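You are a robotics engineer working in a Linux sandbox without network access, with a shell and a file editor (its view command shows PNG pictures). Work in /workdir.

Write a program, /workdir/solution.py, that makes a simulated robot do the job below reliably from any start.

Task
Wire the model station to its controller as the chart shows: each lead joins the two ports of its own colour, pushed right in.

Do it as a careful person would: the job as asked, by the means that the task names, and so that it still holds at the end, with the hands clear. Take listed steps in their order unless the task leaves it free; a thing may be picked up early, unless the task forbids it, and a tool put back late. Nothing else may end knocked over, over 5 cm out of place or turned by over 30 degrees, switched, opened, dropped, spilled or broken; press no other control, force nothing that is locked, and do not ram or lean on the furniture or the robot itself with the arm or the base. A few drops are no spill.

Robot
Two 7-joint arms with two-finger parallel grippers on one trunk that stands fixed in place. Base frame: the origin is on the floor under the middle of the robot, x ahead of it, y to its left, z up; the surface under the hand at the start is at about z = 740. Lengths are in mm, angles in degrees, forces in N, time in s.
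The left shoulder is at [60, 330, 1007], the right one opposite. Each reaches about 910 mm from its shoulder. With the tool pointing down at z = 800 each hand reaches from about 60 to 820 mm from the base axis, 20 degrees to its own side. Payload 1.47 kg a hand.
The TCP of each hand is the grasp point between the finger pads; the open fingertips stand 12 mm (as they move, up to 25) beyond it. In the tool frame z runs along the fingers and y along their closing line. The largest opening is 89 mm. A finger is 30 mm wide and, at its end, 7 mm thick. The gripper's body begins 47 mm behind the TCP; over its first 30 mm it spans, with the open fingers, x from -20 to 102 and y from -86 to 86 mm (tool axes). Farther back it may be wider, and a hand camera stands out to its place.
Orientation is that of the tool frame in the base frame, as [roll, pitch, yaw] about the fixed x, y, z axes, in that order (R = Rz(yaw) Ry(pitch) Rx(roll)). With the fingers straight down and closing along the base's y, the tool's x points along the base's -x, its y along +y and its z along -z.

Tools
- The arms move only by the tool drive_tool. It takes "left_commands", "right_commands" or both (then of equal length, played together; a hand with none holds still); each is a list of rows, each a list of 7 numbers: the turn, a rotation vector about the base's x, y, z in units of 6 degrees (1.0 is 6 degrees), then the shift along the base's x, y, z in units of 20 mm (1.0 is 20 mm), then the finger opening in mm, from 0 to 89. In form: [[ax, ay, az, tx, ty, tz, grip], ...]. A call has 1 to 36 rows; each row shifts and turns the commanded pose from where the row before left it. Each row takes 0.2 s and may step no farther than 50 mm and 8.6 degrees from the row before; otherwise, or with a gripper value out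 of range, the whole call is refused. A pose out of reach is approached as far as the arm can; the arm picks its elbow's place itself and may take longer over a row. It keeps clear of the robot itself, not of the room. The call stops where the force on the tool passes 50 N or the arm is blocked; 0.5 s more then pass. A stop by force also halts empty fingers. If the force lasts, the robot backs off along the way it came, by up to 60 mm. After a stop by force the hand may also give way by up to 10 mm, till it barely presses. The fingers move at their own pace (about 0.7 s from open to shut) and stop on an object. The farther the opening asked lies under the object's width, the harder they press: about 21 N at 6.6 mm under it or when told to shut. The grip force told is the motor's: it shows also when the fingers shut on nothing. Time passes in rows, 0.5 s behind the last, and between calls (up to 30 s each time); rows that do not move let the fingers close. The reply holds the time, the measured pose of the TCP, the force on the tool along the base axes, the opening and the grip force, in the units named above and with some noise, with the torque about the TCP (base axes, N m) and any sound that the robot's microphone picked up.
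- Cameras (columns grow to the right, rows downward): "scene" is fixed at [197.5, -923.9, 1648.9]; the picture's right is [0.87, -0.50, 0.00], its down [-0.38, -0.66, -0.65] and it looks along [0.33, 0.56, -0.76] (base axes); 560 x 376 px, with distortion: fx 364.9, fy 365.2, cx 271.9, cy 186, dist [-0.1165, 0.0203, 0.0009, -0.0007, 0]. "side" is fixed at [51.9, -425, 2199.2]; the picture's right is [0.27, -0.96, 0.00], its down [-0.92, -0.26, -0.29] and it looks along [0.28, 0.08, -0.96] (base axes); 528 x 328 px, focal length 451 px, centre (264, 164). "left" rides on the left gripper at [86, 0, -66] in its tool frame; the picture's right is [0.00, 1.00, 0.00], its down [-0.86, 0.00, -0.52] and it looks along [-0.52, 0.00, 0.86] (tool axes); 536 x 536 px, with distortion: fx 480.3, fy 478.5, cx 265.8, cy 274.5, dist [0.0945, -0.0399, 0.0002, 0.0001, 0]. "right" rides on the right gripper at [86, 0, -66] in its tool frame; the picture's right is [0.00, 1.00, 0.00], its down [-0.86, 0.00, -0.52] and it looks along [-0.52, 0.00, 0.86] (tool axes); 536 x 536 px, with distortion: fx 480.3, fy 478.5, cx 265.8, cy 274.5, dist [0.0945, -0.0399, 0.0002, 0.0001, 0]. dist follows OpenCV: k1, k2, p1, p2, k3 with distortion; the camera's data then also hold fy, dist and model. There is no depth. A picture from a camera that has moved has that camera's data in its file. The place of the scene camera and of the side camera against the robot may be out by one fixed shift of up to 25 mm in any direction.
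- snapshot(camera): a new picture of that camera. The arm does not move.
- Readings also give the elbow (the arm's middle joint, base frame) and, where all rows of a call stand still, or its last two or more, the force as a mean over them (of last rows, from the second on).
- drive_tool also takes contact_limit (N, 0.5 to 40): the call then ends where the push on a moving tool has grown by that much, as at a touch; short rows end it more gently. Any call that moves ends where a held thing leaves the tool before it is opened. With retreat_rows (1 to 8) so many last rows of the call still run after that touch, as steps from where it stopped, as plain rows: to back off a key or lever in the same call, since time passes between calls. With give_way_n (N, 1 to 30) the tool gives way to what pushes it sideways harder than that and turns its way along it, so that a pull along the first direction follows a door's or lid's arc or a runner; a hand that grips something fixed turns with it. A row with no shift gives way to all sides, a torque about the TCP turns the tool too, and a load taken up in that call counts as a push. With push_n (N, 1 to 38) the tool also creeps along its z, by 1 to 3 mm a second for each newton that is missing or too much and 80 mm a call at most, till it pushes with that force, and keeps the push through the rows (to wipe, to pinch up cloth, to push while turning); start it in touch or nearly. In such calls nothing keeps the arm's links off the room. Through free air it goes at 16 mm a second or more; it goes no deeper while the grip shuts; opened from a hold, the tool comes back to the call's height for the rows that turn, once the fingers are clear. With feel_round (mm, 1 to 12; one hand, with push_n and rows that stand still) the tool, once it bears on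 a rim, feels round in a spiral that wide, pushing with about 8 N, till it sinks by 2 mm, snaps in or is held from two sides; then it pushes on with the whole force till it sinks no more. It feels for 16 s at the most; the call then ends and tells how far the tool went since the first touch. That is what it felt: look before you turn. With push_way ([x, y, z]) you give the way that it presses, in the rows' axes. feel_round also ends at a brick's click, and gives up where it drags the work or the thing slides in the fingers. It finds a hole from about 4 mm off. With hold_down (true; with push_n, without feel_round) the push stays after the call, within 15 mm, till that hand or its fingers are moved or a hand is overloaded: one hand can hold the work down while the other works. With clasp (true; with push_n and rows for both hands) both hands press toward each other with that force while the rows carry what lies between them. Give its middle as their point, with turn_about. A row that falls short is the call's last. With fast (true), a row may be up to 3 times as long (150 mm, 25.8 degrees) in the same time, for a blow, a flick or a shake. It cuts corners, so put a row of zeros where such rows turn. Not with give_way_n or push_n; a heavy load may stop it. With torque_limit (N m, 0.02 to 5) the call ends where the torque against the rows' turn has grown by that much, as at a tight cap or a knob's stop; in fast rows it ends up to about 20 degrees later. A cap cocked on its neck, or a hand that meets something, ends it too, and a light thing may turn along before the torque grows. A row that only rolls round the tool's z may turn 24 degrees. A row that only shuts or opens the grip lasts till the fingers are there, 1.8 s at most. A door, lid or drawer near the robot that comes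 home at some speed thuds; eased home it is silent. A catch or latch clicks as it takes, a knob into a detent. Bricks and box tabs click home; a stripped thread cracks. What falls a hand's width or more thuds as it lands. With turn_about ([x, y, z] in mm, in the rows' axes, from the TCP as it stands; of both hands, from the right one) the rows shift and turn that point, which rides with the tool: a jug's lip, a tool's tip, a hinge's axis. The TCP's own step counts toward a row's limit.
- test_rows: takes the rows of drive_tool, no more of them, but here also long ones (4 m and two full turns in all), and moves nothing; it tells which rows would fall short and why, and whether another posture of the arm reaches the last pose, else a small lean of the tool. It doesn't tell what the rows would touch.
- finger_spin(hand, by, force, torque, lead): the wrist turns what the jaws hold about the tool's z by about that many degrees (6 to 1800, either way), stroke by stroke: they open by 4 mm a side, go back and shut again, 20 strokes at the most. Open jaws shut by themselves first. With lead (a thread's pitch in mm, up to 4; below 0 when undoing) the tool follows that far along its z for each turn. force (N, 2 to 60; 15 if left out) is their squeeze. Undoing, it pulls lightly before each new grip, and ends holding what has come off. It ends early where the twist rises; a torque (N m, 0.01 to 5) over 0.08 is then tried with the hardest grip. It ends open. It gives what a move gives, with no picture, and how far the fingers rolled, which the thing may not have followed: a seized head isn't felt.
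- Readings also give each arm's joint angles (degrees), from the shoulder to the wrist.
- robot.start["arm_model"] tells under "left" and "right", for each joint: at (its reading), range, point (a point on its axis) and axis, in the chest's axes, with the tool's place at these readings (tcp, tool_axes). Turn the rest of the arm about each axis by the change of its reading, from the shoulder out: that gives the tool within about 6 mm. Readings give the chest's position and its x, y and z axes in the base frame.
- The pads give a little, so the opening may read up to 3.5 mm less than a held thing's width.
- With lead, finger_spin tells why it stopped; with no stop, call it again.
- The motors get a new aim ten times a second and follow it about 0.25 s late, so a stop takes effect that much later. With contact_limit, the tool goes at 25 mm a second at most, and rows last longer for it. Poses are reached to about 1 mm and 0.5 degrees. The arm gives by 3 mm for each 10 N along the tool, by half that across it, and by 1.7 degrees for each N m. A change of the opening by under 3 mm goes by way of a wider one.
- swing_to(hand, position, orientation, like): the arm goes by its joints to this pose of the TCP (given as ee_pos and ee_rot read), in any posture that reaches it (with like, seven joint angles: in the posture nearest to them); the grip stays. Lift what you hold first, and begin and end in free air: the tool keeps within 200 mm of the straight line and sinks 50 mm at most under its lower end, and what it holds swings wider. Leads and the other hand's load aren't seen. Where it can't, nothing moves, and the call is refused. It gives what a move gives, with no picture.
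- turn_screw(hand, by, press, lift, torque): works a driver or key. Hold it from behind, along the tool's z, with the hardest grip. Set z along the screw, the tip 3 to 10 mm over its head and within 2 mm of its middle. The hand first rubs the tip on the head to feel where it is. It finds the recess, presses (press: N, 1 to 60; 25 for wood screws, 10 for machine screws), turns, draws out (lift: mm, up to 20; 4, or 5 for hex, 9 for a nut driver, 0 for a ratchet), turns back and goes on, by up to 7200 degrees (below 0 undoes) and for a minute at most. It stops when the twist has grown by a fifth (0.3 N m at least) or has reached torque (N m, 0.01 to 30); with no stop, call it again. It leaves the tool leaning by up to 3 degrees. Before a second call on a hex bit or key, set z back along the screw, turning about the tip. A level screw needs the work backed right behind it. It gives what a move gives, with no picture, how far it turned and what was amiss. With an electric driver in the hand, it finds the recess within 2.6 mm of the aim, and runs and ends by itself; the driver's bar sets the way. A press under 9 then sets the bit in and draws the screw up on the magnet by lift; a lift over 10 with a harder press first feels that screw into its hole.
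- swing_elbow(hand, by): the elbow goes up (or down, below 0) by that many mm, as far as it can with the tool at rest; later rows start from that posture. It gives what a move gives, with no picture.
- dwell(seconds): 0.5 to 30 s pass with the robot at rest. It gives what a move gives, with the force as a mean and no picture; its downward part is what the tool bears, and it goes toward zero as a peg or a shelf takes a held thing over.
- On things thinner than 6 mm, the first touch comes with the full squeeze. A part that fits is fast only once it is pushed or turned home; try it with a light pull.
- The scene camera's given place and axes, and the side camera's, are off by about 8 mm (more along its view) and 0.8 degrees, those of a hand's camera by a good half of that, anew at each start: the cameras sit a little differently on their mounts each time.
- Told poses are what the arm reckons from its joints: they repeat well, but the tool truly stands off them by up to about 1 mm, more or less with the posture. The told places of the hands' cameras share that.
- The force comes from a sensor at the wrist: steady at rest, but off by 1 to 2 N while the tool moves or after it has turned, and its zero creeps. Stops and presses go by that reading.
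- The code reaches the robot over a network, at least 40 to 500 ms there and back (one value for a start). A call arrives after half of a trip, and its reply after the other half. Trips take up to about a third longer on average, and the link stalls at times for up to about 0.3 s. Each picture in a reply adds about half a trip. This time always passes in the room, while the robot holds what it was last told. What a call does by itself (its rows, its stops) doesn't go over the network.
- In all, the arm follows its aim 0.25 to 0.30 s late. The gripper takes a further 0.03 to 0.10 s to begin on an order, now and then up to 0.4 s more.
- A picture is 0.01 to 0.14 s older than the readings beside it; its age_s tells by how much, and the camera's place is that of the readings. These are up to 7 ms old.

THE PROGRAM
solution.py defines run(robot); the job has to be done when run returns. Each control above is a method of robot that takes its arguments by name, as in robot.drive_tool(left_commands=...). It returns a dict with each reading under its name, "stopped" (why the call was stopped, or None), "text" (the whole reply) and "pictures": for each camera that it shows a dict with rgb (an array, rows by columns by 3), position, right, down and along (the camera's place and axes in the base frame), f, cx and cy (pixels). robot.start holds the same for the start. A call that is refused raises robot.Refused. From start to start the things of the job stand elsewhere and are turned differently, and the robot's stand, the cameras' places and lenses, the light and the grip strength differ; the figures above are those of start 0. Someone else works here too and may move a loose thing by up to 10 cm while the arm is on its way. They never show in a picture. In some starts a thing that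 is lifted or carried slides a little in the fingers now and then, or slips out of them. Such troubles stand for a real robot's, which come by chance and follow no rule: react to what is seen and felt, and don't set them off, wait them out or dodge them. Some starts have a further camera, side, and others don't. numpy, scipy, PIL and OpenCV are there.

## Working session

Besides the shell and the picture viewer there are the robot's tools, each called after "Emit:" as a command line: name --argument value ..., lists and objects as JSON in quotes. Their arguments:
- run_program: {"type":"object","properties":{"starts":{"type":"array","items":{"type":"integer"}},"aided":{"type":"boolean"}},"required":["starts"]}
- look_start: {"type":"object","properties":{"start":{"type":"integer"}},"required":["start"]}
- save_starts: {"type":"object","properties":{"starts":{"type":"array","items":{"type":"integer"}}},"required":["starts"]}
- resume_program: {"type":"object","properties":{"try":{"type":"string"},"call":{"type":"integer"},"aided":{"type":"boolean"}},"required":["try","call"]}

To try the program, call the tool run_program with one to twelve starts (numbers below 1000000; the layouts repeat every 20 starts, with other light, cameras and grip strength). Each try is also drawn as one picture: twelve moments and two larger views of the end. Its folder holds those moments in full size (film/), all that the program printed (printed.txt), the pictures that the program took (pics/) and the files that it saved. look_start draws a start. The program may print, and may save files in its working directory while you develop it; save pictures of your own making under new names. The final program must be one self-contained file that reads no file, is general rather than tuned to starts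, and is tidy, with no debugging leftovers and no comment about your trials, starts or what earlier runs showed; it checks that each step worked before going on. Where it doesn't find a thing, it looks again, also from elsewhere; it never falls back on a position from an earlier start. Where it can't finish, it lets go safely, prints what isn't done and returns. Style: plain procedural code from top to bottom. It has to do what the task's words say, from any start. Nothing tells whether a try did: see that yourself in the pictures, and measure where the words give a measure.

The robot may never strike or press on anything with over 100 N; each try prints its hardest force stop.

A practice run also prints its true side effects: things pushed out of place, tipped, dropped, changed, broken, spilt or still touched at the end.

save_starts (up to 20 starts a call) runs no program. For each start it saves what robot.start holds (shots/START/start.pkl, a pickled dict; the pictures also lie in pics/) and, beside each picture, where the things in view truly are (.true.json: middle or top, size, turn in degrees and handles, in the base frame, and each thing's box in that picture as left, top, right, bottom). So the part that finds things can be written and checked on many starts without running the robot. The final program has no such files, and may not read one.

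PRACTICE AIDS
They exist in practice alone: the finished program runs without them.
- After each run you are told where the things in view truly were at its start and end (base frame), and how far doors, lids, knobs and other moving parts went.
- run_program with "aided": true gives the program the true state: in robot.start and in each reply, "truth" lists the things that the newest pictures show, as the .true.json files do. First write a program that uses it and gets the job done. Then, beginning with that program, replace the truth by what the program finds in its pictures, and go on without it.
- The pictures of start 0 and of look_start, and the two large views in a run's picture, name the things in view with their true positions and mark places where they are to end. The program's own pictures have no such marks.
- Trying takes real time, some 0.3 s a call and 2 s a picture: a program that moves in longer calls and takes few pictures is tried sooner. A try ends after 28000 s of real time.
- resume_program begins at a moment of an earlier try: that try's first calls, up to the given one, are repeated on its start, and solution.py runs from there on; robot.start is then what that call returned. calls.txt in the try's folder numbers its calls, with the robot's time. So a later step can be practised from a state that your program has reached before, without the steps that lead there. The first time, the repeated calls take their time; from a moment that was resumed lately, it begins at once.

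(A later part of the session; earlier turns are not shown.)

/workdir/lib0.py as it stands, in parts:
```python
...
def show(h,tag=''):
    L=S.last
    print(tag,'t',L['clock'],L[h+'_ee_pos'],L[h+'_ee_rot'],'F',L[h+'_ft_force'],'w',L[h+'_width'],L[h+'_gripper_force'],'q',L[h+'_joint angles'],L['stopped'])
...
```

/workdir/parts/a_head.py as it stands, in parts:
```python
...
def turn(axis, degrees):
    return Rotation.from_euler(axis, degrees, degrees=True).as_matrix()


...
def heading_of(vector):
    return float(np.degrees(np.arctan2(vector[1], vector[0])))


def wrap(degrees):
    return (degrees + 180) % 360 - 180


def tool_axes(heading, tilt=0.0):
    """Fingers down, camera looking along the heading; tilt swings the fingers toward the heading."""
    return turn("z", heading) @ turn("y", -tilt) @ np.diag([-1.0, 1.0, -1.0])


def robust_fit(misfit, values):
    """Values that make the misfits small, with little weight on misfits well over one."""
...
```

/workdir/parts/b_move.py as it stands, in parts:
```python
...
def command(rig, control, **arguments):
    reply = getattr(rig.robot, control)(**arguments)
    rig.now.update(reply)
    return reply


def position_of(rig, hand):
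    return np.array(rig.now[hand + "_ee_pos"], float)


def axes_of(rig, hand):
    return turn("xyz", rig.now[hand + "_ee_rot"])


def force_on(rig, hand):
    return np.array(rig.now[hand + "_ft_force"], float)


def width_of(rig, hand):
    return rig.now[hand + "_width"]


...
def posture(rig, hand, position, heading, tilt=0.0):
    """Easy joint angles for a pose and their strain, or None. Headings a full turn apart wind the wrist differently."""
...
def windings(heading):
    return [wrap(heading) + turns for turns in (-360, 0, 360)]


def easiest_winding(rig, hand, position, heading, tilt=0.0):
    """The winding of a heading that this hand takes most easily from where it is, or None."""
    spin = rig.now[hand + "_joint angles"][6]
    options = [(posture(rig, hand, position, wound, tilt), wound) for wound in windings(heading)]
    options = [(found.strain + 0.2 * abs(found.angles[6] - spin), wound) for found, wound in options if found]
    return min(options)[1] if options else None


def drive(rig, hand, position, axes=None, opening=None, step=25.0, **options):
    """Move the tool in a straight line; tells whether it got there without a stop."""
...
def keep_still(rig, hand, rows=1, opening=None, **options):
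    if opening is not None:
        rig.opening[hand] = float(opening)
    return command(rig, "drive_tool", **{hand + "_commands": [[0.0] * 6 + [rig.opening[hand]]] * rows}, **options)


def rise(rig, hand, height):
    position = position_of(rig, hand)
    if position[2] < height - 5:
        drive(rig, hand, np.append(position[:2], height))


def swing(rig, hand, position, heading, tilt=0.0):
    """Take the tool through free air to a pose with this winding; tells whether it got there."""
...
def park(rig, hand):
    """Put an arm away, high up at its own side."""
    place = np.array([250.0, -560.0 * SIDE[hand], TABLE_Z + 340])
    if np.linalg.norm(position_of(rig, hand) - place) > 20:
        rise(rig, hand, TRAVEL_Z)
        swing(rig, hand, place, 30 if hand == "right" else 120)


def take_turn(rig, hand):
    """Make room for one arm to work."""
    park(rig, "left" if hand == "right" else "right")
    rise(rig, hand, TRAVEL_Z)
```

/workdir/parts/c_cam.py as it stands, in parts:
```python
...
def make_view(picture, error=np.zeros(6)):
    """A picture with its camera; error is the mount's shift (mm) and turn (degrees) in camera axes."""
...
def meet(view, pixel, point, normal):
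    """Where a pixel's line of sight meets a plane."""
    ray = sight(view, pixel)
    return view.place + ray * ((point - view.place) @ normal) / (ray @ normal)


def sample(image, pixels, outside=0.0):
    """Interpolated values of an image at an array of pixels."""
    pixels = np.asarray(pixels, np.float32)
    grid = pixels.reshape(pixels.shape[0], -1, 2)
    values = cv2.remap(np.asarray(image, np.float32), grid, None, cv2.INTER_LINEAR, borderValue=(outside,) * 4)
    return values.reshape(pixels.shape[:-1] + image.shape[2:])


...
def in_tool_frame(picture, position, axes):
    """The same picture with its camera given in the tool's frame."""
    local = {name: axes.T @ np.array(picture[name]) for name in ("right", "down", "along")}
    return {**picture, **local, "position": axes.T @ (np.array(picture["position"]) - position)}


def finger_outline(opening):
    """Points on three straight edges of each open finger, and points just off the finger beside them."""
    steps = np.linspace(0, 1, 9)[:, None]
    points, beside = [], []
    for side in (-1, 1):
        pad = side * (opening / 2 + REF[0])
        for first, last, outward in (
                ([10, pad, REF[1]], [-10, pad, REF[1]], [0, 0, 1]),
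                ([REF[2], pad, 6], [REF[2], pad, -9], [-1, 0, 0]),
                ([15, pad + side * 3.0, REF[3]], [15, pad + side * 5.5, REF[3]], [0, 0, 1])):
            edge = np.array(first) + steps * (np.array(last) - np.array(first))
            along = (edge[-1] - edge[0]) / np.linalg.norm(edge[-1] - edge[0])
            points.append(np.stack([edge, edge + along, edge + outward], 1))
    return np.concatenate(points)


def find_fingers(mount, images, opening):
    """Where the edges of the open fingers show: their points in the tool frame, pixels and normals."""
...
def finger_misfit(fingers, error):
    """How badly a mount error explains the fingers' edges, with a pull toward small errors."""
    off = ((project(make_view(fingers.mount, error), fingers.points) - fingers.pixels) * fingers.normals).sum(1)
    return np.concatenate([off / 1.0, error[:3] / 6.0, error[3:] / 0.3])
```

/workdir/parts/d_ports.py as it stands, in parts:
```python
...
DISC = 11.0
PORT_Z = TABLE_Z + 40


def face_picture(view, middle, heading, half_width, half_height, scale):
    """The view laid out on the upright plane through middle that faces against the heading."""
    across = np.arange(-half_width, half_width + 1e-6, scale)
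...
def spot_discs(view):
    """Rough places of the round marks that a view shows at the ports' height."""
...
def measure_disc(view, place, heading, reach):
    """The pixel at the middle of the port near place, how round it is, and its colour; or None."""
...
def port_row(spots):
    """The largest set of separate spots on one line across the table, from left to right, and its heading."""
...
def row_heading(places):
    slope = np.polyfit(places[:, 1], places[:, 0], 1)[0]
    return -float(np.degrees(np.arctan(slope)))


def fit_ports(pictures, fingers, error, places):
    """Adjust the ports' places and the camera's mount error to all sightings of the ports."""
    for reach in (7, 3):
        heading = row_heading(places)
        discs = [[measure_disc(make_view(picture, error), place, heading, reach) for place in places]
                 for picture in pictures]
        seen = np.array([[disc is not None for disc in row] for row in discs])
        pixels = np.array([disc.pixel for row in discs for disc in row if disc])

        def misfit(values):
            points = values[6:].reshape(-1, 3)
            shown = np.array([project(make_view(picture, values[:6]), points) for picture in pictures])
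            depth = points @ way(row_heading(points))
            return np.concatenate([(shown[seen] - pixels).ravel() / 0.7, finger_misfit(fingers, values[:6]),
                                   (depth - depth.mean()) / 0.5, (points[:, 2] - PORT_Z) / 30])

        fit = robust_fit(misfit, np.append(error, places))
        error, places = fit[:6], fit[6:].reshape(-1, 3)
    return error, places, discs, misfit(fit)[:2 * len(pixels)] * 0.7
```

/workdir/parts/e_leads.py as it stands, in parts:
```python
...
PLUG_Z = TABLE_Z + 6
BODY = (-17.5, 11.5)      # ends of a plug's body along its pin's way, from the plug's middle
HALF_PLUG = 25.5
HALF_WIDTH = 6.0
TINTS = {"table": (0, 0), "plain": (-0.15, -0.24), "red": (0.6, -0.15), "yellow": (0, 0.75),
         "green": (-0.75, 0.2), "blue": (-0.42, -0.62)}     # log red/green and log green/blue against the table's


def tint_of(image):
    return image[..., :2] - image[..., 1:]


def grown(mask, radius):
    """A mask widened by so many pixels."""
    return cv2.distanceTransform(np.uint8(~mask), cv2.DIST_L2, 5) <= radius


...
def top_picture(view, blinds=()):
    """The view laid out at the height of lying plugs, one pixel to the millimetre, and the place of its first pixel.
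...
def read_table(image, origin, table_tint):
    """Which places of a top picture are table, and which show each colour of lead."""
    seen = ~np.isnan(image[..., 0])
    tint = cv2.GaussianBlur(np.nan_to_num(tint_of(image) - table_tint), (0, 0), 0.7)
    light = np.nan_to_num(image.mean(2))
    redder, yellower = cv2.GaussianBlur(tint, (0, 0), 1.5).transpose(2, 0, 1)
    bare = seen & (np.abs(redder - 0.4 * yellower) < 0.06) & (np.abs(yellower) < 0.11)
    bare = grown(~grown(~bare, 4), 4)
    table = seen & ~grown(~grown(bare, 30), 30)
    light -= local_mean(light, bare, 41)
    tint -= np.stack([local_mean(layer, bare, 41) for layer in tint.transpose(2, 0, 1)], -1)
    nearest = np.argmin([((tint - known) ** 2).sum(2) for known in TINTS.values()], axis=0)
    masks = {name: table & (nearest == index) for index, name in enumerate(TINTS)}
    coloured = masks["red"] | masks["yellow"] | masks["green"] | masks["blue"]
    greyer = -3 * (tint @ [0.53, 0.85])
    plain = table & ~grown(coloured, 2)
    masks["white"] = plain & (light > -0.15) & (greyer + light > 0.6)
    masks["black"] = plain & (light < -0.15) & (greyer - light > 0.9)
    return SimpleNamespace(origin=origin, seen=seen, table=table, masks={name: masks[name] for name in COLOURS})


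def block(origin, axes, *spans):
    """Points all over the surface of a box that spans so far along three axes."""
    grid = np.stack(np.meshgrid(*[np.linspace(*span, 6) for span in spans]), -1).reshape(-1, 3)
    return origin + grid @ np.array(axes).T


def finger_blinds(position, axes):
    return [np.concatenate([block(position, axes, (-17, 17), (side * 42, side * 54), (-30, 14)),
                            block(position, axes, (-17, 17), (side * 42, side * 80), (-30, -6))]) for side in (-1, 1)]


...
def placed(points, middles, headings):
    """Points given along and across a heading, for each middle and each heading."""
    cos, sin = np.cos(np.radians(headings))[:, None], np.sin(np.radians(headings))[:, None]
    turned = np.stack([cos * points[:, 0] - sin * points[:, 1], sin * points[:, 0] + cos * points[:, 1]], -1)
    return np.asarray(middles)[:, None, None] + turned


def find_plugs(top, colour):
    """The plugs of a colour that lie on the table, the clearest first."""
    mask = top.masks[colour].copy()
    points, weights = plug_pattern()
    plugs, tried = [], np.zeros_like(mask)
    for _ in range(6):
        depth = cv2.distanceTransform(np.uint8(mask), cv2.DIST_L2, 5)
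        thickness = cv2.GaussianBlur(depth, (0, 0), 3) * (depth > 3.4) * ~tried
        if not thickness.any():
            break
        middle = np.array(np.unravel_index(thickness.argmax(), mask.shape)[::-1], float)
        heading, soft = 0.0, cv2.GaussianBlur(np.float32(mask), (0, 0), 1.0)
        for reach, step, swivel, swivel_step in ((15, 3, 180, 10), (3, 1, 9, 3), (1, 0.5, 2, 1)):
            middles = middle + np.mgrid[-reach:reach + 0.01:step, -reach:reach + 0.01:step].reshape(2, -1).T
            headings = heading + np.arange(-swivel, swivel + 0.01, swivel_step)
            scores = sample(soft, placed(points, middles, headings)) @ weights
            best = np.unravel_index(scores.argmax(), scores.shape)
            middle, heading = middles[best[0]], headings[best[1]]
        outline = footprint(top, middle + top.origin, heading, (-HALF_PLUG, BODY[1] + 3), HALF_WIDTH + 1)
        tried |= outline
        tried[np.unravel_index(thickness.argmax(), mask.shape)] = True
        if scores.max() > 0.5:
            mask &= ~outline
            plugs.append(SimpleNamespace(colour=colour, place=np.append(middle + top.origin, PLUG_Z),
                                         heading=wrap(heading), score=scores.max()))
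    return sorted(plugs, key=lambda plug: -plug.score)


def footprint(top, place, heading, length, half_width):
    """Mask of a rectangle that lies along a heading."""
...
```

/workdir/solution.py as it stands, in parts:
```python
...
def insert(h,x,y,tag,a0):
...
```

View /workdir/v/m.png

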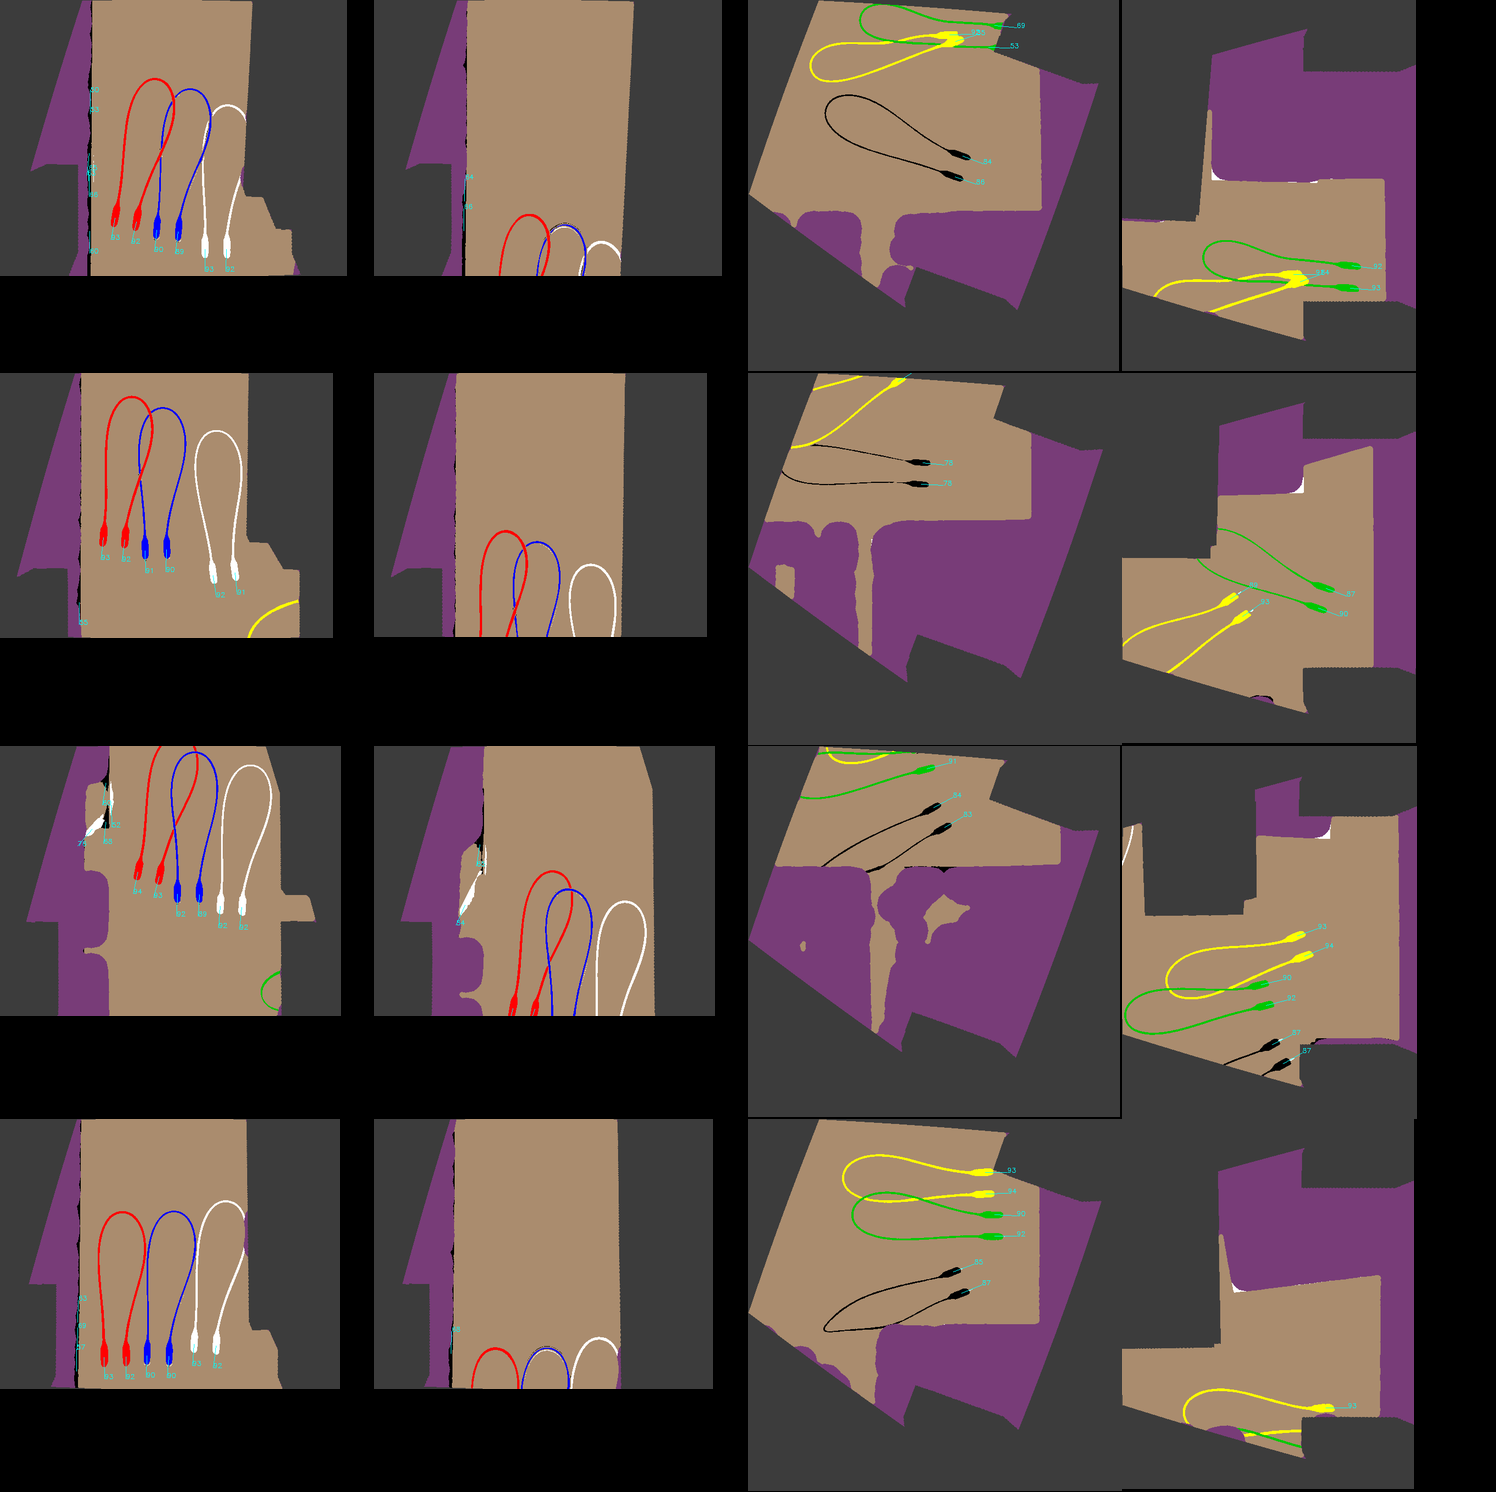

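```bash
cd /workdir && python3 - <<'E'
s=open('parts/e_leads.py').read()
s=s.replace('''    plain = table & ~grown(coloured, 2)
    masks["white"] = plain & (light > -0.15) & (greyer + light > 0.6)
    masks["black"] = plain & (light < -0.15) & (greyer - light > 0.9)
''','''    white = (light > -0.15) & (greyer + light > 0.6)
    black = (light < -0.15) & (greyer - light > 0.9)
    broad = grown(~grown(~(seen & ~table), 8), 16)
    plain = table & ~grown(coloured, 2.5) & ~broad
    masks["white"], masks["black"] = plain & white, plain & black
''')
s=s.replace('''    table = seen & ~grown(~grown(bare, 30), 30)
''','''    table = seen & ~grown(~grown(bare, 30), 30)
''')
s=s.replace("        if scores.max() > 0.5:\n","        if scores.max() > 0.68 and top.table[outline].mean() > 0.95:\n")
s=s.replace("    return SimpleNamespace(origin=origin, seen=seen, table=table, masks={name: masks[name] for name in COLOURS})",
"""    masks = {name: masks[name] for name in COLOURS}
    return SimpleNamespace(origin=origin, seen=seen, table=table, masks=masks,
                           taken=np.any(list(masks.values()), 0) | ~table)""")
s+='''def opening_for(top, plug):
    """How wide the fingers can come down round a plug without meeting anything else, or None."""
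    own = footprint(top, plug.place, plug.heading, (-60, 40), HALF_WIDTH + 3)
    for opening in (30, 24, 20):
        swept = footprint(top, plug.place, plug.heading, (-GRIP - 16, -GRIP + 16), opening / 2 + FINGER + 1)
        if (swept & ~own & top.taken & top.seen).sum() < 12:
            return opening
    return None


def cable_spots(top, colour):
    """Places where this colour's cable lies alone on the table, each with the cable's heading."""
    points = np.argwhere(top.masks[colour])[:, ::-1].astype(float)
    beside = np.mgrid[-17:18:2, -21:22:2].reshape(2, -1).T
    beside = beside[np.abs(beside[:, 1]) > 7]
    taken, spots = np.float32(top.taken), []
    for index in np.unique(points // 8, axis=0, return_index=True)[1]:
        middle = points[np.linalg.norm(points - points[index], axis=1) < 5].mean(0)
        near = points[np.linalg.norm(points - middle, axis=1) < 13]
        if len(near) < 30:
            continue
        spread, directions = np.linalg.eigh(np.cov(near.T))
        heading = heading_of(directions[:, 1])
        crowded = sample(taken, placed(beside, [middle], np.array([heading])), 1.0).sum() > 2
        if spread[1] > 40 and spread[0] < 5 and not crowded:
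            spots.append(SimpleNamespace(place=np.append(middle + top.origin, PLUG_Z), heading=heading))
    return spots


def breaks_in(top, colour):
    """Into how many pieces the leads that lie over this one cut it."""
    sizes = cv2.connectedComponentsWithStats(np.uint8(top.masks[colour]))[2][1:, cv2.CC_STAT_AREA]
    return int((sizes > 80).sum())


'''
s=s.replace("HALF_WIDTH = 6.0\n","HALF_WIDTH = 6.0\nGRIP = 9.0                # the TCP's place behind the middle of a held plug\nFINGER = 7.0\n")
open('parts/e_leads.py','w').write(s)

s=open('parts/c_cam.py').read()
s=s.replace("opening / 2 + REF[0])","opening / 2)").replace("REF[1]","11.2").replace("REF[2]","-14.5").replace("REF[3]","11.6").replace("side * (opening / 2)","side * opening / 2").replace("points, beside = [], []","points = []")
open('parts/c_cam.py','w').write(s)

s=open('parts/d_ports.py').read()
s=s.replace('''def fit_ports(pictures, fingers, error, places):
    """Adjust the ports' places and the camera's mount error to all sightings of the ports."""
''','''def fit_ports(pictures, fingers, error, places, doubt):
    """Adjust the camera's mount error, and the ports' places by about doubt, to all sightings of the ports."""
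    prior = places
''').replace("(points[:, 2] - PORT_Z) / 30])","(points - prior).ravel() / doubt])").replace("for disc in row if disc])","for disc in row if disc]).reshape(-1, 2)")
s=s.replace("    return error, places, discs, misfit(fit)[:2 * len(pixels)] * 0.7\n","    return error, places, list(zip(*discs))\n")
s=s.replace("PORT_Z = TABLE_Z + 40\n",'''PORT_Z = TABLE_Z + 40
BOXES = ("controller", "station")
DISC_LOOKS = {"red": (0.85, 0.04, -0.95), "black": (0, -0.04, -1.26), "yellow": (0.12, 1.03, -0.63),
              "green": (-0.65, 0.4, -0.9), "white": (-0.06, -0.14, -0.05), "blue": (-0.35, -0.69, -0.75)}
''')
s=s.rstrip()+'''


def look_of(colour):
    """Log red/green, log green/blue and log brightness."""
    return np.append(tint_of(colour), colour.mean())


def name_ports(places, sightings):
    """Each port's place under its box and colour; the colours of a box are told apart among themselves."""
    known = np.array([DISC_LOOKS[colour] for colour in COLOURS])
    looks = np.array([np.median([look_of(disc.colour) for disc in discs if disc], 0) for discs in sightings])
    ports = {}
    for box, members in zip(BOXES, np.split(np.arange(len(places)), 2)):
        unlike = ((looks[members, None] - looks[members].mean(0) - known + known.mean(0)) ** 2).sum(2)
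        for member, index in zip(*linear_sum_assignment(unlike)):
            ports[box, COLOURS[index]] = places[members[member]]
    return ports


'''
open('parts/d_ports.py','w').write(s)
E
cat > parts/f_look.py <<'E'
# ---------------------------------------------------------------- looking

def photograph(rig, hand):
    picture = command(rig, "snapshot", camera=hand)["pictures"][hand]
    dev_picture(rig, hand, picture)  # dev
    return picture


def go_look(rig, hand, position, heading, tilt=0.0, winding=None):
    """Bring an empty hand, wide open, to a pose from which to look; tells whether it got there."""
    if winding is None:
        winding = easiest_winding(rig, hand, position, heading, tilt)
    if winding is None:
        return False
    take_turn(rig, hand)
    if width_of(rig, hand) < OPEN - 2:
        keep_still(rig, hand, opening=OPEN)
    return swing(rig, hand, position, winding, tilt)


def picture_ports(rig, hand, stands):
    """Pictures across the table from these places, each with its camera also in the tool's frame."""
    shots = []
    for x, y in stands:
        if go_look(rig, hand, np.array([x, y, TABLE_Z + 240]), 0, 20):
            picture = photograph(rig, hand)
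            shots.append((picture, in_tool_frame(picture, position_of(rig, hand), axes_of(rig, hand))))
    return shots


def sight_fingers(rig, hand, shots):
    """The open fingers as these shots show them, and the error of the camera's mount that they tell."""
    mount = {**shots[0][1], "position": np.mean([local["position"] for _, local in shots], 0)}
    fingers = find_fingers(mount, [picture["rgb"] for picture, _ in shots], width_of(rig, hand))
    return fingers, robust_fit(lambda error: finger_misfit(fingers, error), np.zeros(6))


def survey_ports(rig):
    """Find the twelve ports and calibrate the right hand's camera; tells whether all were found."""
    shots = []
    for x, shift in ((400, 0), (340, 90), (450, -60)):
        shots += picture_ports(rig, "right", [(x, y + shift) for y in (60, -140, -330, -520, -700)])
        if not shots:
            continue
        pictures = [picture for picture, _ in shots]
        fingers, error = sight_fingers(rig, "right", shots)
        views = [make_view(picture, error) for picture in pictures]
        places = port_row([spot for view in views for spot in spot_discs(view) if measure_disc(view, spot, 0, 3)])[0]
        note("survey", len(places), error)  # dev
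        if len(places) == 2 * len(COLOURS):
            rig.errors["right"], places, sightings = fit_ports(pictures, fingers, error, places, 30)
            if all(any(discs) for discs in sightings):
                rig.ports, rig.facing = name_ports(places, sightings), row_heading(places)
                note("ports", rig.errors["right"], rig.facing, {key: place.round(1).tolist() for key, place in rig.ports.items()})  # dev
                return True
    return False


def calibrate_left(rig):
    """Calibrate the left hand's camera on its fingers and on the ports."""
    corner = on_board(rig, 0, 0, 0)
    shots = picture_ports(rig, "left", [corner[:2] + shift for shift in ((-110, 110), (-70, 30), (-150, -40))])
    if shots:
        fingers, error = sight_fingers(rig, "left", shots)
        places = np.array(list(rig.ports.values()))
        rig.errors["left"] = fit_ports([picture for picture, _ in shots], fingers, error, places, 0.3)[0]
        note("left", error, rig.errors["left"])  # dev


def on_board(rig, depth, left, height):
    """The place so far behind the ports, left of the leftmost port and over the table."""
    corner = max(rig.ports.values(), key=lambda place: place[1])
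    return np.append(corner[:2], TABLE_Z + height) + depth * way(rig.facing) + left * way(rig.facing + 90)


def board_coordinates(rig, points):
    """How far points lie behind the ports and left of the leftmost port."""
    offsets = np.asarray(points)[..., :2] - on_board(rig, 0, 0, 0)[:2]
    return offsets @ way(rig.facing)[:2], offsets @ way(rig.facing + 90)[:2]


def look_down(rig, hand):
    """What the hand's camera shows of the table from where it is."""
    view = make_view(photograph(rig, hand), rig.errors[hand])
    axes, corner = turn("z", rig.facing), on_board(rig, 0, 0, 0)
    right_end = board_coordinates(rig, list(rig.ports.values()))[1].min()
    blinds = finger_blinds(position_of(rig, hand), axes_of(rig, hand))
    blinds.append(block(corner, axes, (-23, 150), (53, right_end - 53), (0, 14)))
    blinds.append(block(corner, axes, (-2, 130), (33, right_end - 33), (10, 80)))
    blinds += [block(rig.ports[key], axes, (-42, 0), (-9, 9), (-8, 8)) for key in rig.wired]
    image, origin = top_picture(view, blinds)
    depth, left = board_coordinates(rig, np.indices(image.shape[:2])[::-1].transpose(1, 2, 0) + origin)
    seen = ~np.isnan(image[..., 0])
    sure = seen & (depth > -260) & (left < 350) & ((depth < -30) | ((left > 60) & (depth < 300)))
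    top = read_table(image, origin, np.median(tint_of(image[sure if sure.sum() > 2000 else seen]), 0))
    dev_top(rig, top)  # dev
    return top


def viewpoints(rig, round_number):
    """Hands, places and headings from which the whole table is seen, a little different in each round."""
    nudge = ((0, 0, 0), (30, 50, -30), (-30, -50, 20))[round_number % 3]
    for hand, place, heading in (("right", (-165, -190, 310), 90), ("left", (0, 245, 340), 0),
                                 ("right", (-165, 20, 310), 90), ("right", (-165, -560, 310), 90),
                                 ("left", (-60, 330, 340), -30), ("right", (-165, -560, 310), -90)):
        yield hand, on_board(rig, *np.add(place, nudge)), rig.facing + heading


def free_ports(rig, colour):
    return [(box, colour) for box in BOXES if (box, colour) not in rig.wired]


def search(rig, colours, round_number):
    """Look over the table till all loose plugs of one of these leads are seen. Gives that lead, the uppermost
    if there are several; failing that, the one of which most was seen."""
    leads = [SimpleNamespace(colour=colour, plugs=[], spots=[], breaks=0) for colour in colours]
    for hand, position, heading in viewpoints(rig, round_number):
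        if not go_look(rig, hand, position, heading):
            continue
        top = look_down(rig, hand)
        for lead in leads:
            lead.spots += cable_spots(top, lead.colour)
            lead.breaks = breaks_in(top, lead.colour)
            lead.plugs += [plug for plug in find_plugs(top, lead.colour)
                           if all(np.linalg.norm(plug.place - other.place) > 20 for other in lead.plugs)]
            lead.plugs = sorted(lead.plugs, key=lambda plug: -plug.score)[:len(free_ports(rig, lead.colour))]
        note("search", hand, [(lead.colour, lead.breaks, len(lead.spots), [(plug.place[:2].round().tolist(), plug.heading, round(plug.score, 2)) for plug in lead.plugs]) for lead in leads])  # dev
        whole = [lead for lead in leads if len(lead.plugs) == len(free_ports(rig, lead.colour))]
        if whole:
            return min(whole, key=lambda lead: (rig.failures[lead.colour] // 3, not at_hand(rig, lead), lead.breaks))
    return max(leads, key=lambda lead: (bool(lead.spots), -rig.failures[lead.colour], len(lead.plugs)))


def at_hand(rig, lead):
    """Whether all loose plugs of a lead lie in front of the ports and not far from them."""
    if len(lead.plugs) < len(free_ports(rig, lead.colour)):
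        return False
    depth, left = board_coordinates(rig, [plug.place for plug in lead.plugs])
    return bool((depth < -30).all() and (left < 320).all())


E
cat > parts/g_act.py <<'E'
# ---------------------------------------------------------------- handling

FINGERTIP = 25.0          # nearly shut fingers reach so far beyond the TCP
GRIP_Z = TABLE_Z + FINGERTIP + 1.5
SEATED = BODY[1] + GRIP   # the TCP's distance from a port that the held plug is in


def has_room(rig, place, heading):
    """Whether the hand can come down to the table here without meeting the board, its boxes or their plugs."""
    axes = tool_axes(heading)
    parts = ((block(place, axes, (-17, 17), (-25, 25), (0, 0)), -50, 55),
             (block(place, axes, (-22, 22), (-80, 80), (0, 0)), -3, 36),
             (block(place, axes, (0, 105), (-48, 48), (0, 0)), -3, 36))
    for points, front, end in parts:
        depth, left = board_coordinates(rig, points)
        if ((depth > front) & (left < end)).any():
            return False
    return True


def at_height(place, height):
    return np.array([place[0], place[1], height])


def strain_at(rig, hand, place, heights, winding):
    """The worst strain of working at a place at these heights; infinite if one is out of reach."""
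    postures = [posture(rig, hand, at_height(place, height), winding) for height in heights]
    return max(found.strain for found in postures) if all(postures) else np.inf


def grip_place(plug):
    return plug.place - GRIP * way(plug.heading)


def before_port(rig, key, distance):
    """The TCP's place with the held plug in line with a port, so far short of being in."""
    return rig.ports[key] - (SEATED + distance) * way(rig.facing) + (GRIP_Z - PLUG_Z) * UP


def plan_carry(rig, plug, key):
    """The hand and the windings with which a plug is best picked up and put in, or None."""
    if not has_room(rig, grip_place(plug), plug.heading):
        return None
    plans = []
    for hand in HANDS:
        picks = [(strain_at(rig, hand, grip_place(plug), (GRIP_Z, TRAVEL_Z), wound), wound)
                 for wound in windings(plug.heading)]
        for end in windings(rig.facing):
            entry = before_port(rig, key, -5)
            strain = max(strain_at(rig, hand, entry, (entry[2],), end),
                         strain_at(rig, hand, before_port(rig, key, 25), (TRAVEL_Z,), end))
            plans += [(strain + pick + 1.5 * abs(end - start), hand, start, end) for pick, start in picks]
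    cost, hand, start, end = min(plans)
    return SimpleNamespace(hand=hand, start=start, end=end) if np.isfinite(cost) else None


def near_winding(heading, winding):
    return winding + wrap(heading - winding)


def let_go(rig, hand):
    keep_still(rig, hand, opening=24)
    rise(rig, hand, TRAVEL_Z)


def holds_plug(rig, hand):
    return abs(width_of(rig, hand) - 2 * HALF_WIDTH) < 2.2


def holds_cable(rig, hand):
    return 1.0 < width_of(rig, hand) < 5.5


def sight_plug(rig, plug, key):
    """Stand over a plug and look at it closely. Gives the plug as it lies now, a plan and an opening for it."""
    for _ in range(3):
        plan = plan_carry(rig, plug, key)
        note("plan", key, plug.place.round(1), plug.heading, plan)  # dev
        if not plan:
            return plug, None, None
        if not go_look(rig, plan.hand, at_height(grip_place(plug), TRAVEL_Z), plug.heading, winding=plan.start):
            return plug, None, None
        top = look_down(rig, plan.hand)
        seen = find_plugs(top, plug.colour)
        note("close", [(other.place[:2].round(1).tolist(), other.heading, round(other.score, 2)) for other in seen])  # dev
        if not seen:
            break
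        expected, plug = plug, min(seen, key=lambda other: np.linalg.norm(other.place - plug.place))
        if np.linalg.norm(plug.place - expected.place) < 25 and abs(wrap(plug.heading - expected.heading)) < 10:
            plan.start = near_winding(plug.heading, plan.start)
            return plug, plan, opening_for(top, plug)
    return None, None, None


def pick_plug(rig, plug, plan, opening):
    """Take a plug off the table; tells whether the hand has it."""
    hand, place, axes = plan.hand, grip_place(plug), tool_axes(plug.heading)
    down = (drive(rig, hand, at_height(place, GRIP_Z + 22), axes, opening)
            and drive(rig, hand, at_height(place, GRIP_Z), axes, step=5, contact_limit=5))
    note("down", down, position_of(rig, hand) - at_height(place, GRIP_Z), opening)  # dev
    if position_of(rig, hand)[2] < GRIP_Z + 1.5 and (down or position_of(rig, hand)[2] > GRIP_Z - 3):
        keep_still(rig, hand, opening=0)
        note("shut", width_of(rig, hand), force_on(rig, hand))  # dev
        if holds_plug(rig, hand):
            rise(rig, hand, TRAVEL_Z)
            if holds_plug(rig, hand):
                return True
    let_go(rig, hand)
    return False


def carry_plug(rig, hand, start, target, end):
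    """Carry the held plug along the front of the boxes; tells whether it arrived in the hand."""
    here = position_of(rig, hand)
    if np.linalg.norm(target - here) > 200:
        midway = (here + target) / 2
        midway -= max(0, board_coordinates(rig, midway)[0] + 130) * way(rig.facing)
        swing(rig, hand, midway, (start + end) / 2)
    return holds_plug(rig, hand) and swing(rig, hand, target, end) and holds_plug(rig, hand)


def sight_port(rig, hand, key):
    """How far a port lies from where it is thought to be, by a picture from here; None if it does not show."""
    view = make_view(photograph(rig, hand), rig.errors[hand])
    disc = measure_disc(view, rig.ports[key], rig.facing, 10)
    return None if disc is None else meet(view, disc.pixel, rig.ports[key], UP) - rig.ports[key]


def push_in(rig, hand, key, offset):
    """Put the held plug into a port and try it with a light pull; tells whether it is fast."""
    forward, axes = way(rig.facing), tool_axes(rig.facing)
    ready = before_port(rig, key, 24) + offset
    drive(rig, hand, ready + 25 * UP, axes)
    drive(rig, hand, ready, axes, step=5, contact_limit=8)
    note("ready", position_of(rig, hand) - ready, width_of(rig, hand))  # dev
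    if np.linalg.norm(position_of(rig, hand) - ready) > 3 or not holds_plug(rig, hand):
        return False
    reply = keep_still(rig, hand, rows=3, push_n=12, push_way=forward.tolist(), feel_round=5)
    pushed = position_of(rig, hand)
    short = (before_port(rig, key, 0) + offset - pushed) @ forward
    note("feel", "short %.1f" % short, pushed - ready, reply["text"].split("\n")[-4:])  # dev
    drive(rig, hand, pushed - 3.5 * forward, step=1.5)
    gave = (pushed - position_of(rig, hand)) @ forward
    note("pull", "gave %.1f" % gave, force_on(rig, hand), width_of(rig, hand))  # dev
    if gave > 1.5 or not holds_plug(rig, hand) or not ("snap" in reply["text"] or abs(short) < 2.5):
        return False
    drive(rig, hand, position_of(rig, hand) + 3.5 * forward, step=2)
    return True


def put_back(rig, plug, plan):
    """Draw a plug that did not go in away from the boxes and lay it where it lay before."""
    hand = plan.hand
    drive(rig, hand, position_of(rig, hand) - 30 * way(rig.facing), step=5, contact_limit=15)
    rise(rig, hand, TRAVEL_Z)
    place = grip_place(plug)
    if carry_plug(rig, hand, plan.end, at_height(place, TRAVEL_Z), plan.start):
        drive(rig, hand, at_height(place, GRIP_Z + 25))
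        drive(rig, hand, at_height(place, GRIP_Z + 1), step=5, contact_limit=4)
    let_go(rig, hand)


def wire_plug(rig, plug, plan, opening, key):
    """Take a plug from the table to its port; tells whether it sits there."""
    hand = plan.hand
    if not pick_plug(rig, plug, plan, opening):
        return False
    offset, start = None, plan.start
    for side in (-SIDE[hand], SIDE[hand]):
        beside = at_height(before_port(rig, key, 24), TRAVEL_Z) + 46 * side * way(rig.facing + 90)
        if offset is None and carry_plug(rig, hand, start, beside, plan.end):
            offset, start = sight_port(rig, hand, key), plan.end
            note("port offset", offset)  # dev
    if offset is not None and push_in(rig, hand, key, offset):
        let_go(rig, hand)
        rig.wired.add(key)
        return True
    if holds_plug(rig, hand):
        put_back(rig, plug, plan)
    else:
        let_go(rig, hand)
    return False


def pick_cable(rig, hand, colour, spot, winding):
    """Take a cable off the table at or near a spot; tells whether the hand has it."""
    if not go_look(rig, hand, at_height(spot.place, TRAVEL_Z), winding, winding=winding):
        return False
    spots = [other for other in cable_spots(look_down(rig, hand), colour)
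             if np.linalg.norm(other.place - spot.place) < 30 and abs(wrap(2 * (other.heading - winding))) < 50]
    if not spots:
        return False
    spot = min(spots, key=lambda other: np.linalg.norm(other.place - spot.place))
    axes = tool_axes(winding + wrap(2 * (spot.heading - winding)) / 2)
    drive(rig, hand, at_height(spot.place, GRIP_Z + 15), axes, 24)
    drive(rig, hand, at_height(spot.place, GRIP_Z - 6), axes, step=3, contact_limit=4)
    note("touch", position_of(rig, hand), spot)  # dev
    if position_of(rig, hand)[2] < GRIP_Z + 0.5:
        drive(rig, hand, position_of(rig, hand) + 0.7 * UP)
        keep_still(rig, hand, opening=0)
        note("cable", width_of(rig, hand))  # dev
        if holds_cable(rig, hand):
            return True
    let_go(rig, hand)
    return False


def cable_grips(rig, spots):
    """The ways in which a hand can take a cable at these spots, in their order."""
    for spot in spots:
        if any(np.linalg.norm(spot.place - rig.ports[key]) < 130 for key in rig.wired):
            continue
        for heading in (spot.heading, spot.heading + 180):
            if has_room(rig, spot.place, heading):
                for hand in ("left", "right"):
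                    for wound in windings(heading):
                        if strain_at(rig, hand, spot.place, (GRIP_Z, TRAVEL_Z), wound) < 40:
                            yield spot, hand, wound


def fetch_lead(rig, lead):
    """Lift a loose lead by its middle and lay it down with its plugs side by side in front of the board's left end."""
    ends = [plug.place for plug in lead.plugs] or [on_board(rig, 400, 250, 0)]
    spots = sorted(lead.spots, key=lambda spot: -min(np.linalg.norm(spot.place - end) for end in ends))
    for spot, hand, wound in cable_grips(rig, spots[2 * rig.failures[lead.colour] % 6:]):
        turned = wound + wrap(rig.facing + 90 - heading_of(np.mean(ends, 0) - spot.place))
        heading = rig.facing + 180 * round((turned - rig.facing) / 180)
        for left in (150, 190, 230):
            path = [on_board(rig, -165, left + shift, height) for shift, height in ((60, 300), (-80, 300), (-300, 35))]
            if max(strain_at(rig, hand, point, (point[2],), heading) for point in path) < 40:
                note("fetch", lead.colour, hand, spot, wound, heading, left)  # dev
                if not pick_cable(rig, hand, lead.colour, spot, wound):
                    return False
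                here = position_of(rig, hand)
                drive(rig, hand, here + 0.2 * (path[0] - here) + 160 * UP, step=15)
                arrived = holds_cable(rig, hand) and swing(rig, hand, path[0], heading)
                for point in path[1:]:
                    arrived = arrived and holds_cable(rig, hand) and drive(rig, hand, point, step=15)
                note("laid", arrived, width_of(rig, hand))  # dev
                set_down(rig, hand)
                return arrived
    return False


def set_down(rig, hand):
    """Lower whatever the hand still holds to the table, and let go."""
    if width_of(rig, hand) > 1 and position_of(rig, hand)[2] > GRIP_Z + 15:
        drive(rig, hand, at_height(position_of(rig, hand), GRIP_Z + 10), step=5, contact_limit=5)
    let_go(rig, hand)


def shift_plug(rig, lead, plug):
    """Take a plug that is hemmed in, out of reach or out of sight by its cable and draw it to an open place."""
    anchors = [rig.ports[box, lead.colour] for box in BOXES if (box, lead.colour) in rig.wired]
    if plug:
        tail = plug.place - (HALF_PLUG + 25) * way(plug.heading)
        spots = sorted(lead.spots, key=lambda spot: np.linalg.norm(spot.place - tail))
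    else:
        spots = sorted(lead.spots, key=lambda spot: -np.linalg.norm(spot.place - anchors[0]))
    others = [other.place for other in lead.plugs if other is not plug] + [on_board(rig, -30, 130, 0)]
    depths = sorted((-165, -115, -215), key=lambda depth: -min(60, *(
        np.linalg.norm(on_board(rig, depth, 130, 0) - other) for other in others)))
    path = [on_board(rig, depths[rig.failures[lead.colour] // 2 % 2], left, height) for left, height in ((120, 70), (60, 32))]
    for spot, hand, wound in cable_grips(rig, spots):
        outward = plug.place - spot.place if plug else spot.place - anchors[0]
        turned = rig.facing + (90 if way(wound) @ outward > 0 else -90)
        heading = near_winding(turned, wound)
        if max(strain_at(rig, hand, point, (point[2],), heading) for point in path) < 40:
            note("shift", lead.colour, hand, spot, wound, heading)  # dev
            if not pick_cable(rig, hand, lead.colour, spot, wound):
                return False
            arrived = drive(rig, hand, position_of(rig, hand) + 70 * UP, step=5, contact_limit=8)
            for point in path:
                arrived = arrived and holds_cable(rig, hand) and drive(rig, hand, point, tool_axes(heading), step=10, contact_limit=8)
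            note("shifted", arrived, width_of(rig, hand))  # dev
            set_down(rig, hand)
            return arrived
    return False


def work_on(rig, lead):
    """Do what a lead needs next; tells whether that put a plug in."""
    keys = free_ports(rig, lead.colour)
    if len(keys) == 2 and not at_hand(rig, lead):
        fetch_lead(rig, lead)
        return False
    if not lead.plugs:
        shift_plug(rig, lead, None)
        return False
    leftward = sum(way(plug.heading + 90) for plug in lead.plugs)
    for key, expected in zip(keys, sorted(lead.plugs, key=lambda plug: plug.place @ leftward)):
        plug, plan, opening = sight_plug(rig, expected, key)
        if plug and not opening and key == keys[0]:
            shift_plug(rig, lead, expected)
        if not opening or not wire_plug(rig, plug, plan, opening, key):
            return key != keys[0]
    return True


E
cat > parts/h_run.py <<'E'
# ---------------------------------------------------------------- the job

def run(robot):
    rig = SimpleNamespace(
        robot=robot, now=dict(robot.start), model=robot.start["arm_model"],
        opening={hand: OPEN for hand in HANDS}, errors={hand: np.zeros(6) for hand in HANDS},
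        ports={}, facing=0.0, wired=set(), failures={colour: 0 for colour in COLOURS})
    dev_begin(rig)  # dev
    if not survey_ports(rig):
        print("Not done: the twelve ports were not found.")
        return
    calibrate_left(rig)
    for round_number in range(40):
        waiting = [colour for colour in COLOURS if free_ports(rig, colour) and rig.failures[colour] < 9]
        if not waiting:
            break
        begun = [colour for colour in waiting if len(free_ports(rig, colour)) == 1]
        lead = search(rig, begun or waiting, max(rig.failures[colour] for colour in waiting))
        note("=== round", round_number, lead.colour, rig.failures[lead.colour])  # dev
        rig.failures[lead.colour] = 0 if work_on(rig, lead) else rig.failures[lead.colour] + 1
    dev_end(rig)  # dev
    for hand in HANDS:
        park(rig, hand)
    missing = [f"{colour} at the {box}" for box, colour in rig.ports if (box, colour) not in rig.wired]
    print("Not plugged in: " + ", ".join(missing) if missing else "All six leads are plugged in.")
E
cat > devlog.py <<'E'
import pickle,numpy as np,cv2,time,os
from types import SimpleNamespace
np.set_printoptions(precision=1,suppress=True,linewidth=250,legacy='1.25')
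D=SimpleNamespace(rig=None,n=0,f=None)
PAL=dict(red=(255,0,0),black=(0,0,0),yellow=(255,255,0),green=(0,200,0),white=(255,255,255),blue=(0,0,255))
def dev_begin(rig):
    D.rig=rig; D.f=open('log.txt','w',buffering=1); D.calls=0
    robot=rig.robot
    class P:
        Refused=robot.Refused
        def __getattr__(s,name):
            def f(**kw):
                D.calls+=1
                try: r=getattr(robot,name)(**kw)
                except robot.Refused as e:
                    note('REFUSED',name,str(e)[:300],{k:np.round(v,0) for k,v in kw.items() if k in('position','like')}); raise
                ex=[l for l in r['text'].split('\n') if l.startswith(('heard','stopped')) or 'short' in l or 'reach' in l]
                if ex and 'feel_round' not in kw: note('   >>',name,[l[:150] for l in ex])
                return r
            return f
    rig.robot=P()
def note(*a):
    if D.f: print('%d|%.0f'%(D.calls,D.rig.now['clock']),*[('%.1f'%x if isinstance(x,float) else x) for x in a],file=D.f)
def dev_picture(rig,hand,picture):
    D.n+=1
    if D.f:
        st={k:v for k,v in vars(rig).items() if k not in('robot','now')}
        st['now']={k:v for k,v in rig.now.items() if k not in('pictures','arm_model')}
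        pic={k:v for k,v in picture.items() if k!='rgb'}
        pickle.dump((hand,pic,st),open('s%03d.pkl'%D.calls,'wb'))
        cv2.imwrite('s%03d.png'%D.calls,picture['rgb'][...,::-1])
def draw(top):
    im=np.full(top.seen.shape+(3,),60,np.uint8); im[top.seen]=(120,60,120); im[top.table]=(170,140,110)
    for c in PAL: im[top.masks[c]]=PAL[c]
    return im
def dev_top(rig,top):
    if D.f: cv2.imwrite('t%03d.png'%D.calls,draw(top)[::-1,:,::-1])
def dev_end(rig):
    note('END',len(rig.wired),rig.failures)
    pickle.dump((rig.ports,rig.facing),open('ports.pkl','wb'))
E
cat > build.py <<'E'
import glob,sys
src=''.join(open(f).read() for f in sorted(glob.glob('/workdir/parts/*.py')))
if 'final' in sys.argv:
    src=''.join(l for l in src.splitlines(True) if not l.rstrip().endswith('# dev'))
else:
    src=src.replace('\nHANDS = ','\nimport sys; sys.path.insert(0,"/workdir"); from devlog import *\nHANDS = ',1)
open('/workdir/solution.py','w').write(src)
E
cat > dev.py <<'E'
import glob,pickle,numpy as np,cv2
import types
def load():
    m=types.ModuleType('m')
    import devlog; m.__dict__.update({k:v for k,v in vars(devlog).items() if not k.startswith('__')})
    src=''.join(open(f).read() for f in sorted(glob.glob('/workdir/parts/*.py')))
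    exec(compile(src,'parts','exec'),m.__dict__); np.set_printoptions(precision=2,suppress=True,linewidth=200); return m
def L(f): return pickle.load(open(f,'rb'))
def state(run,n):
    """rig, hand and picture of a saved moment"""
    hand,pic,st=L('%s/s%03d.pkl'%(run,n)); pic['rgb']=cv2.imread('%s/s%03d.png'%(run,n))[...,::-1].copy()
    rig=types.SimpleNamespace(**st)
    rig.robot=types.SimpleNamespace(snapshot=lambda camera:{'pictures':{camera:pic}})
    return rig,hand,pic
E
python3 build.py && python3 -m pyflakes solution.py 2>&1 | head -5; python3 -c "
import ast;ast.parse(open('solution.py').read())"
```

```text
python3.13: No module named pyflakes
```

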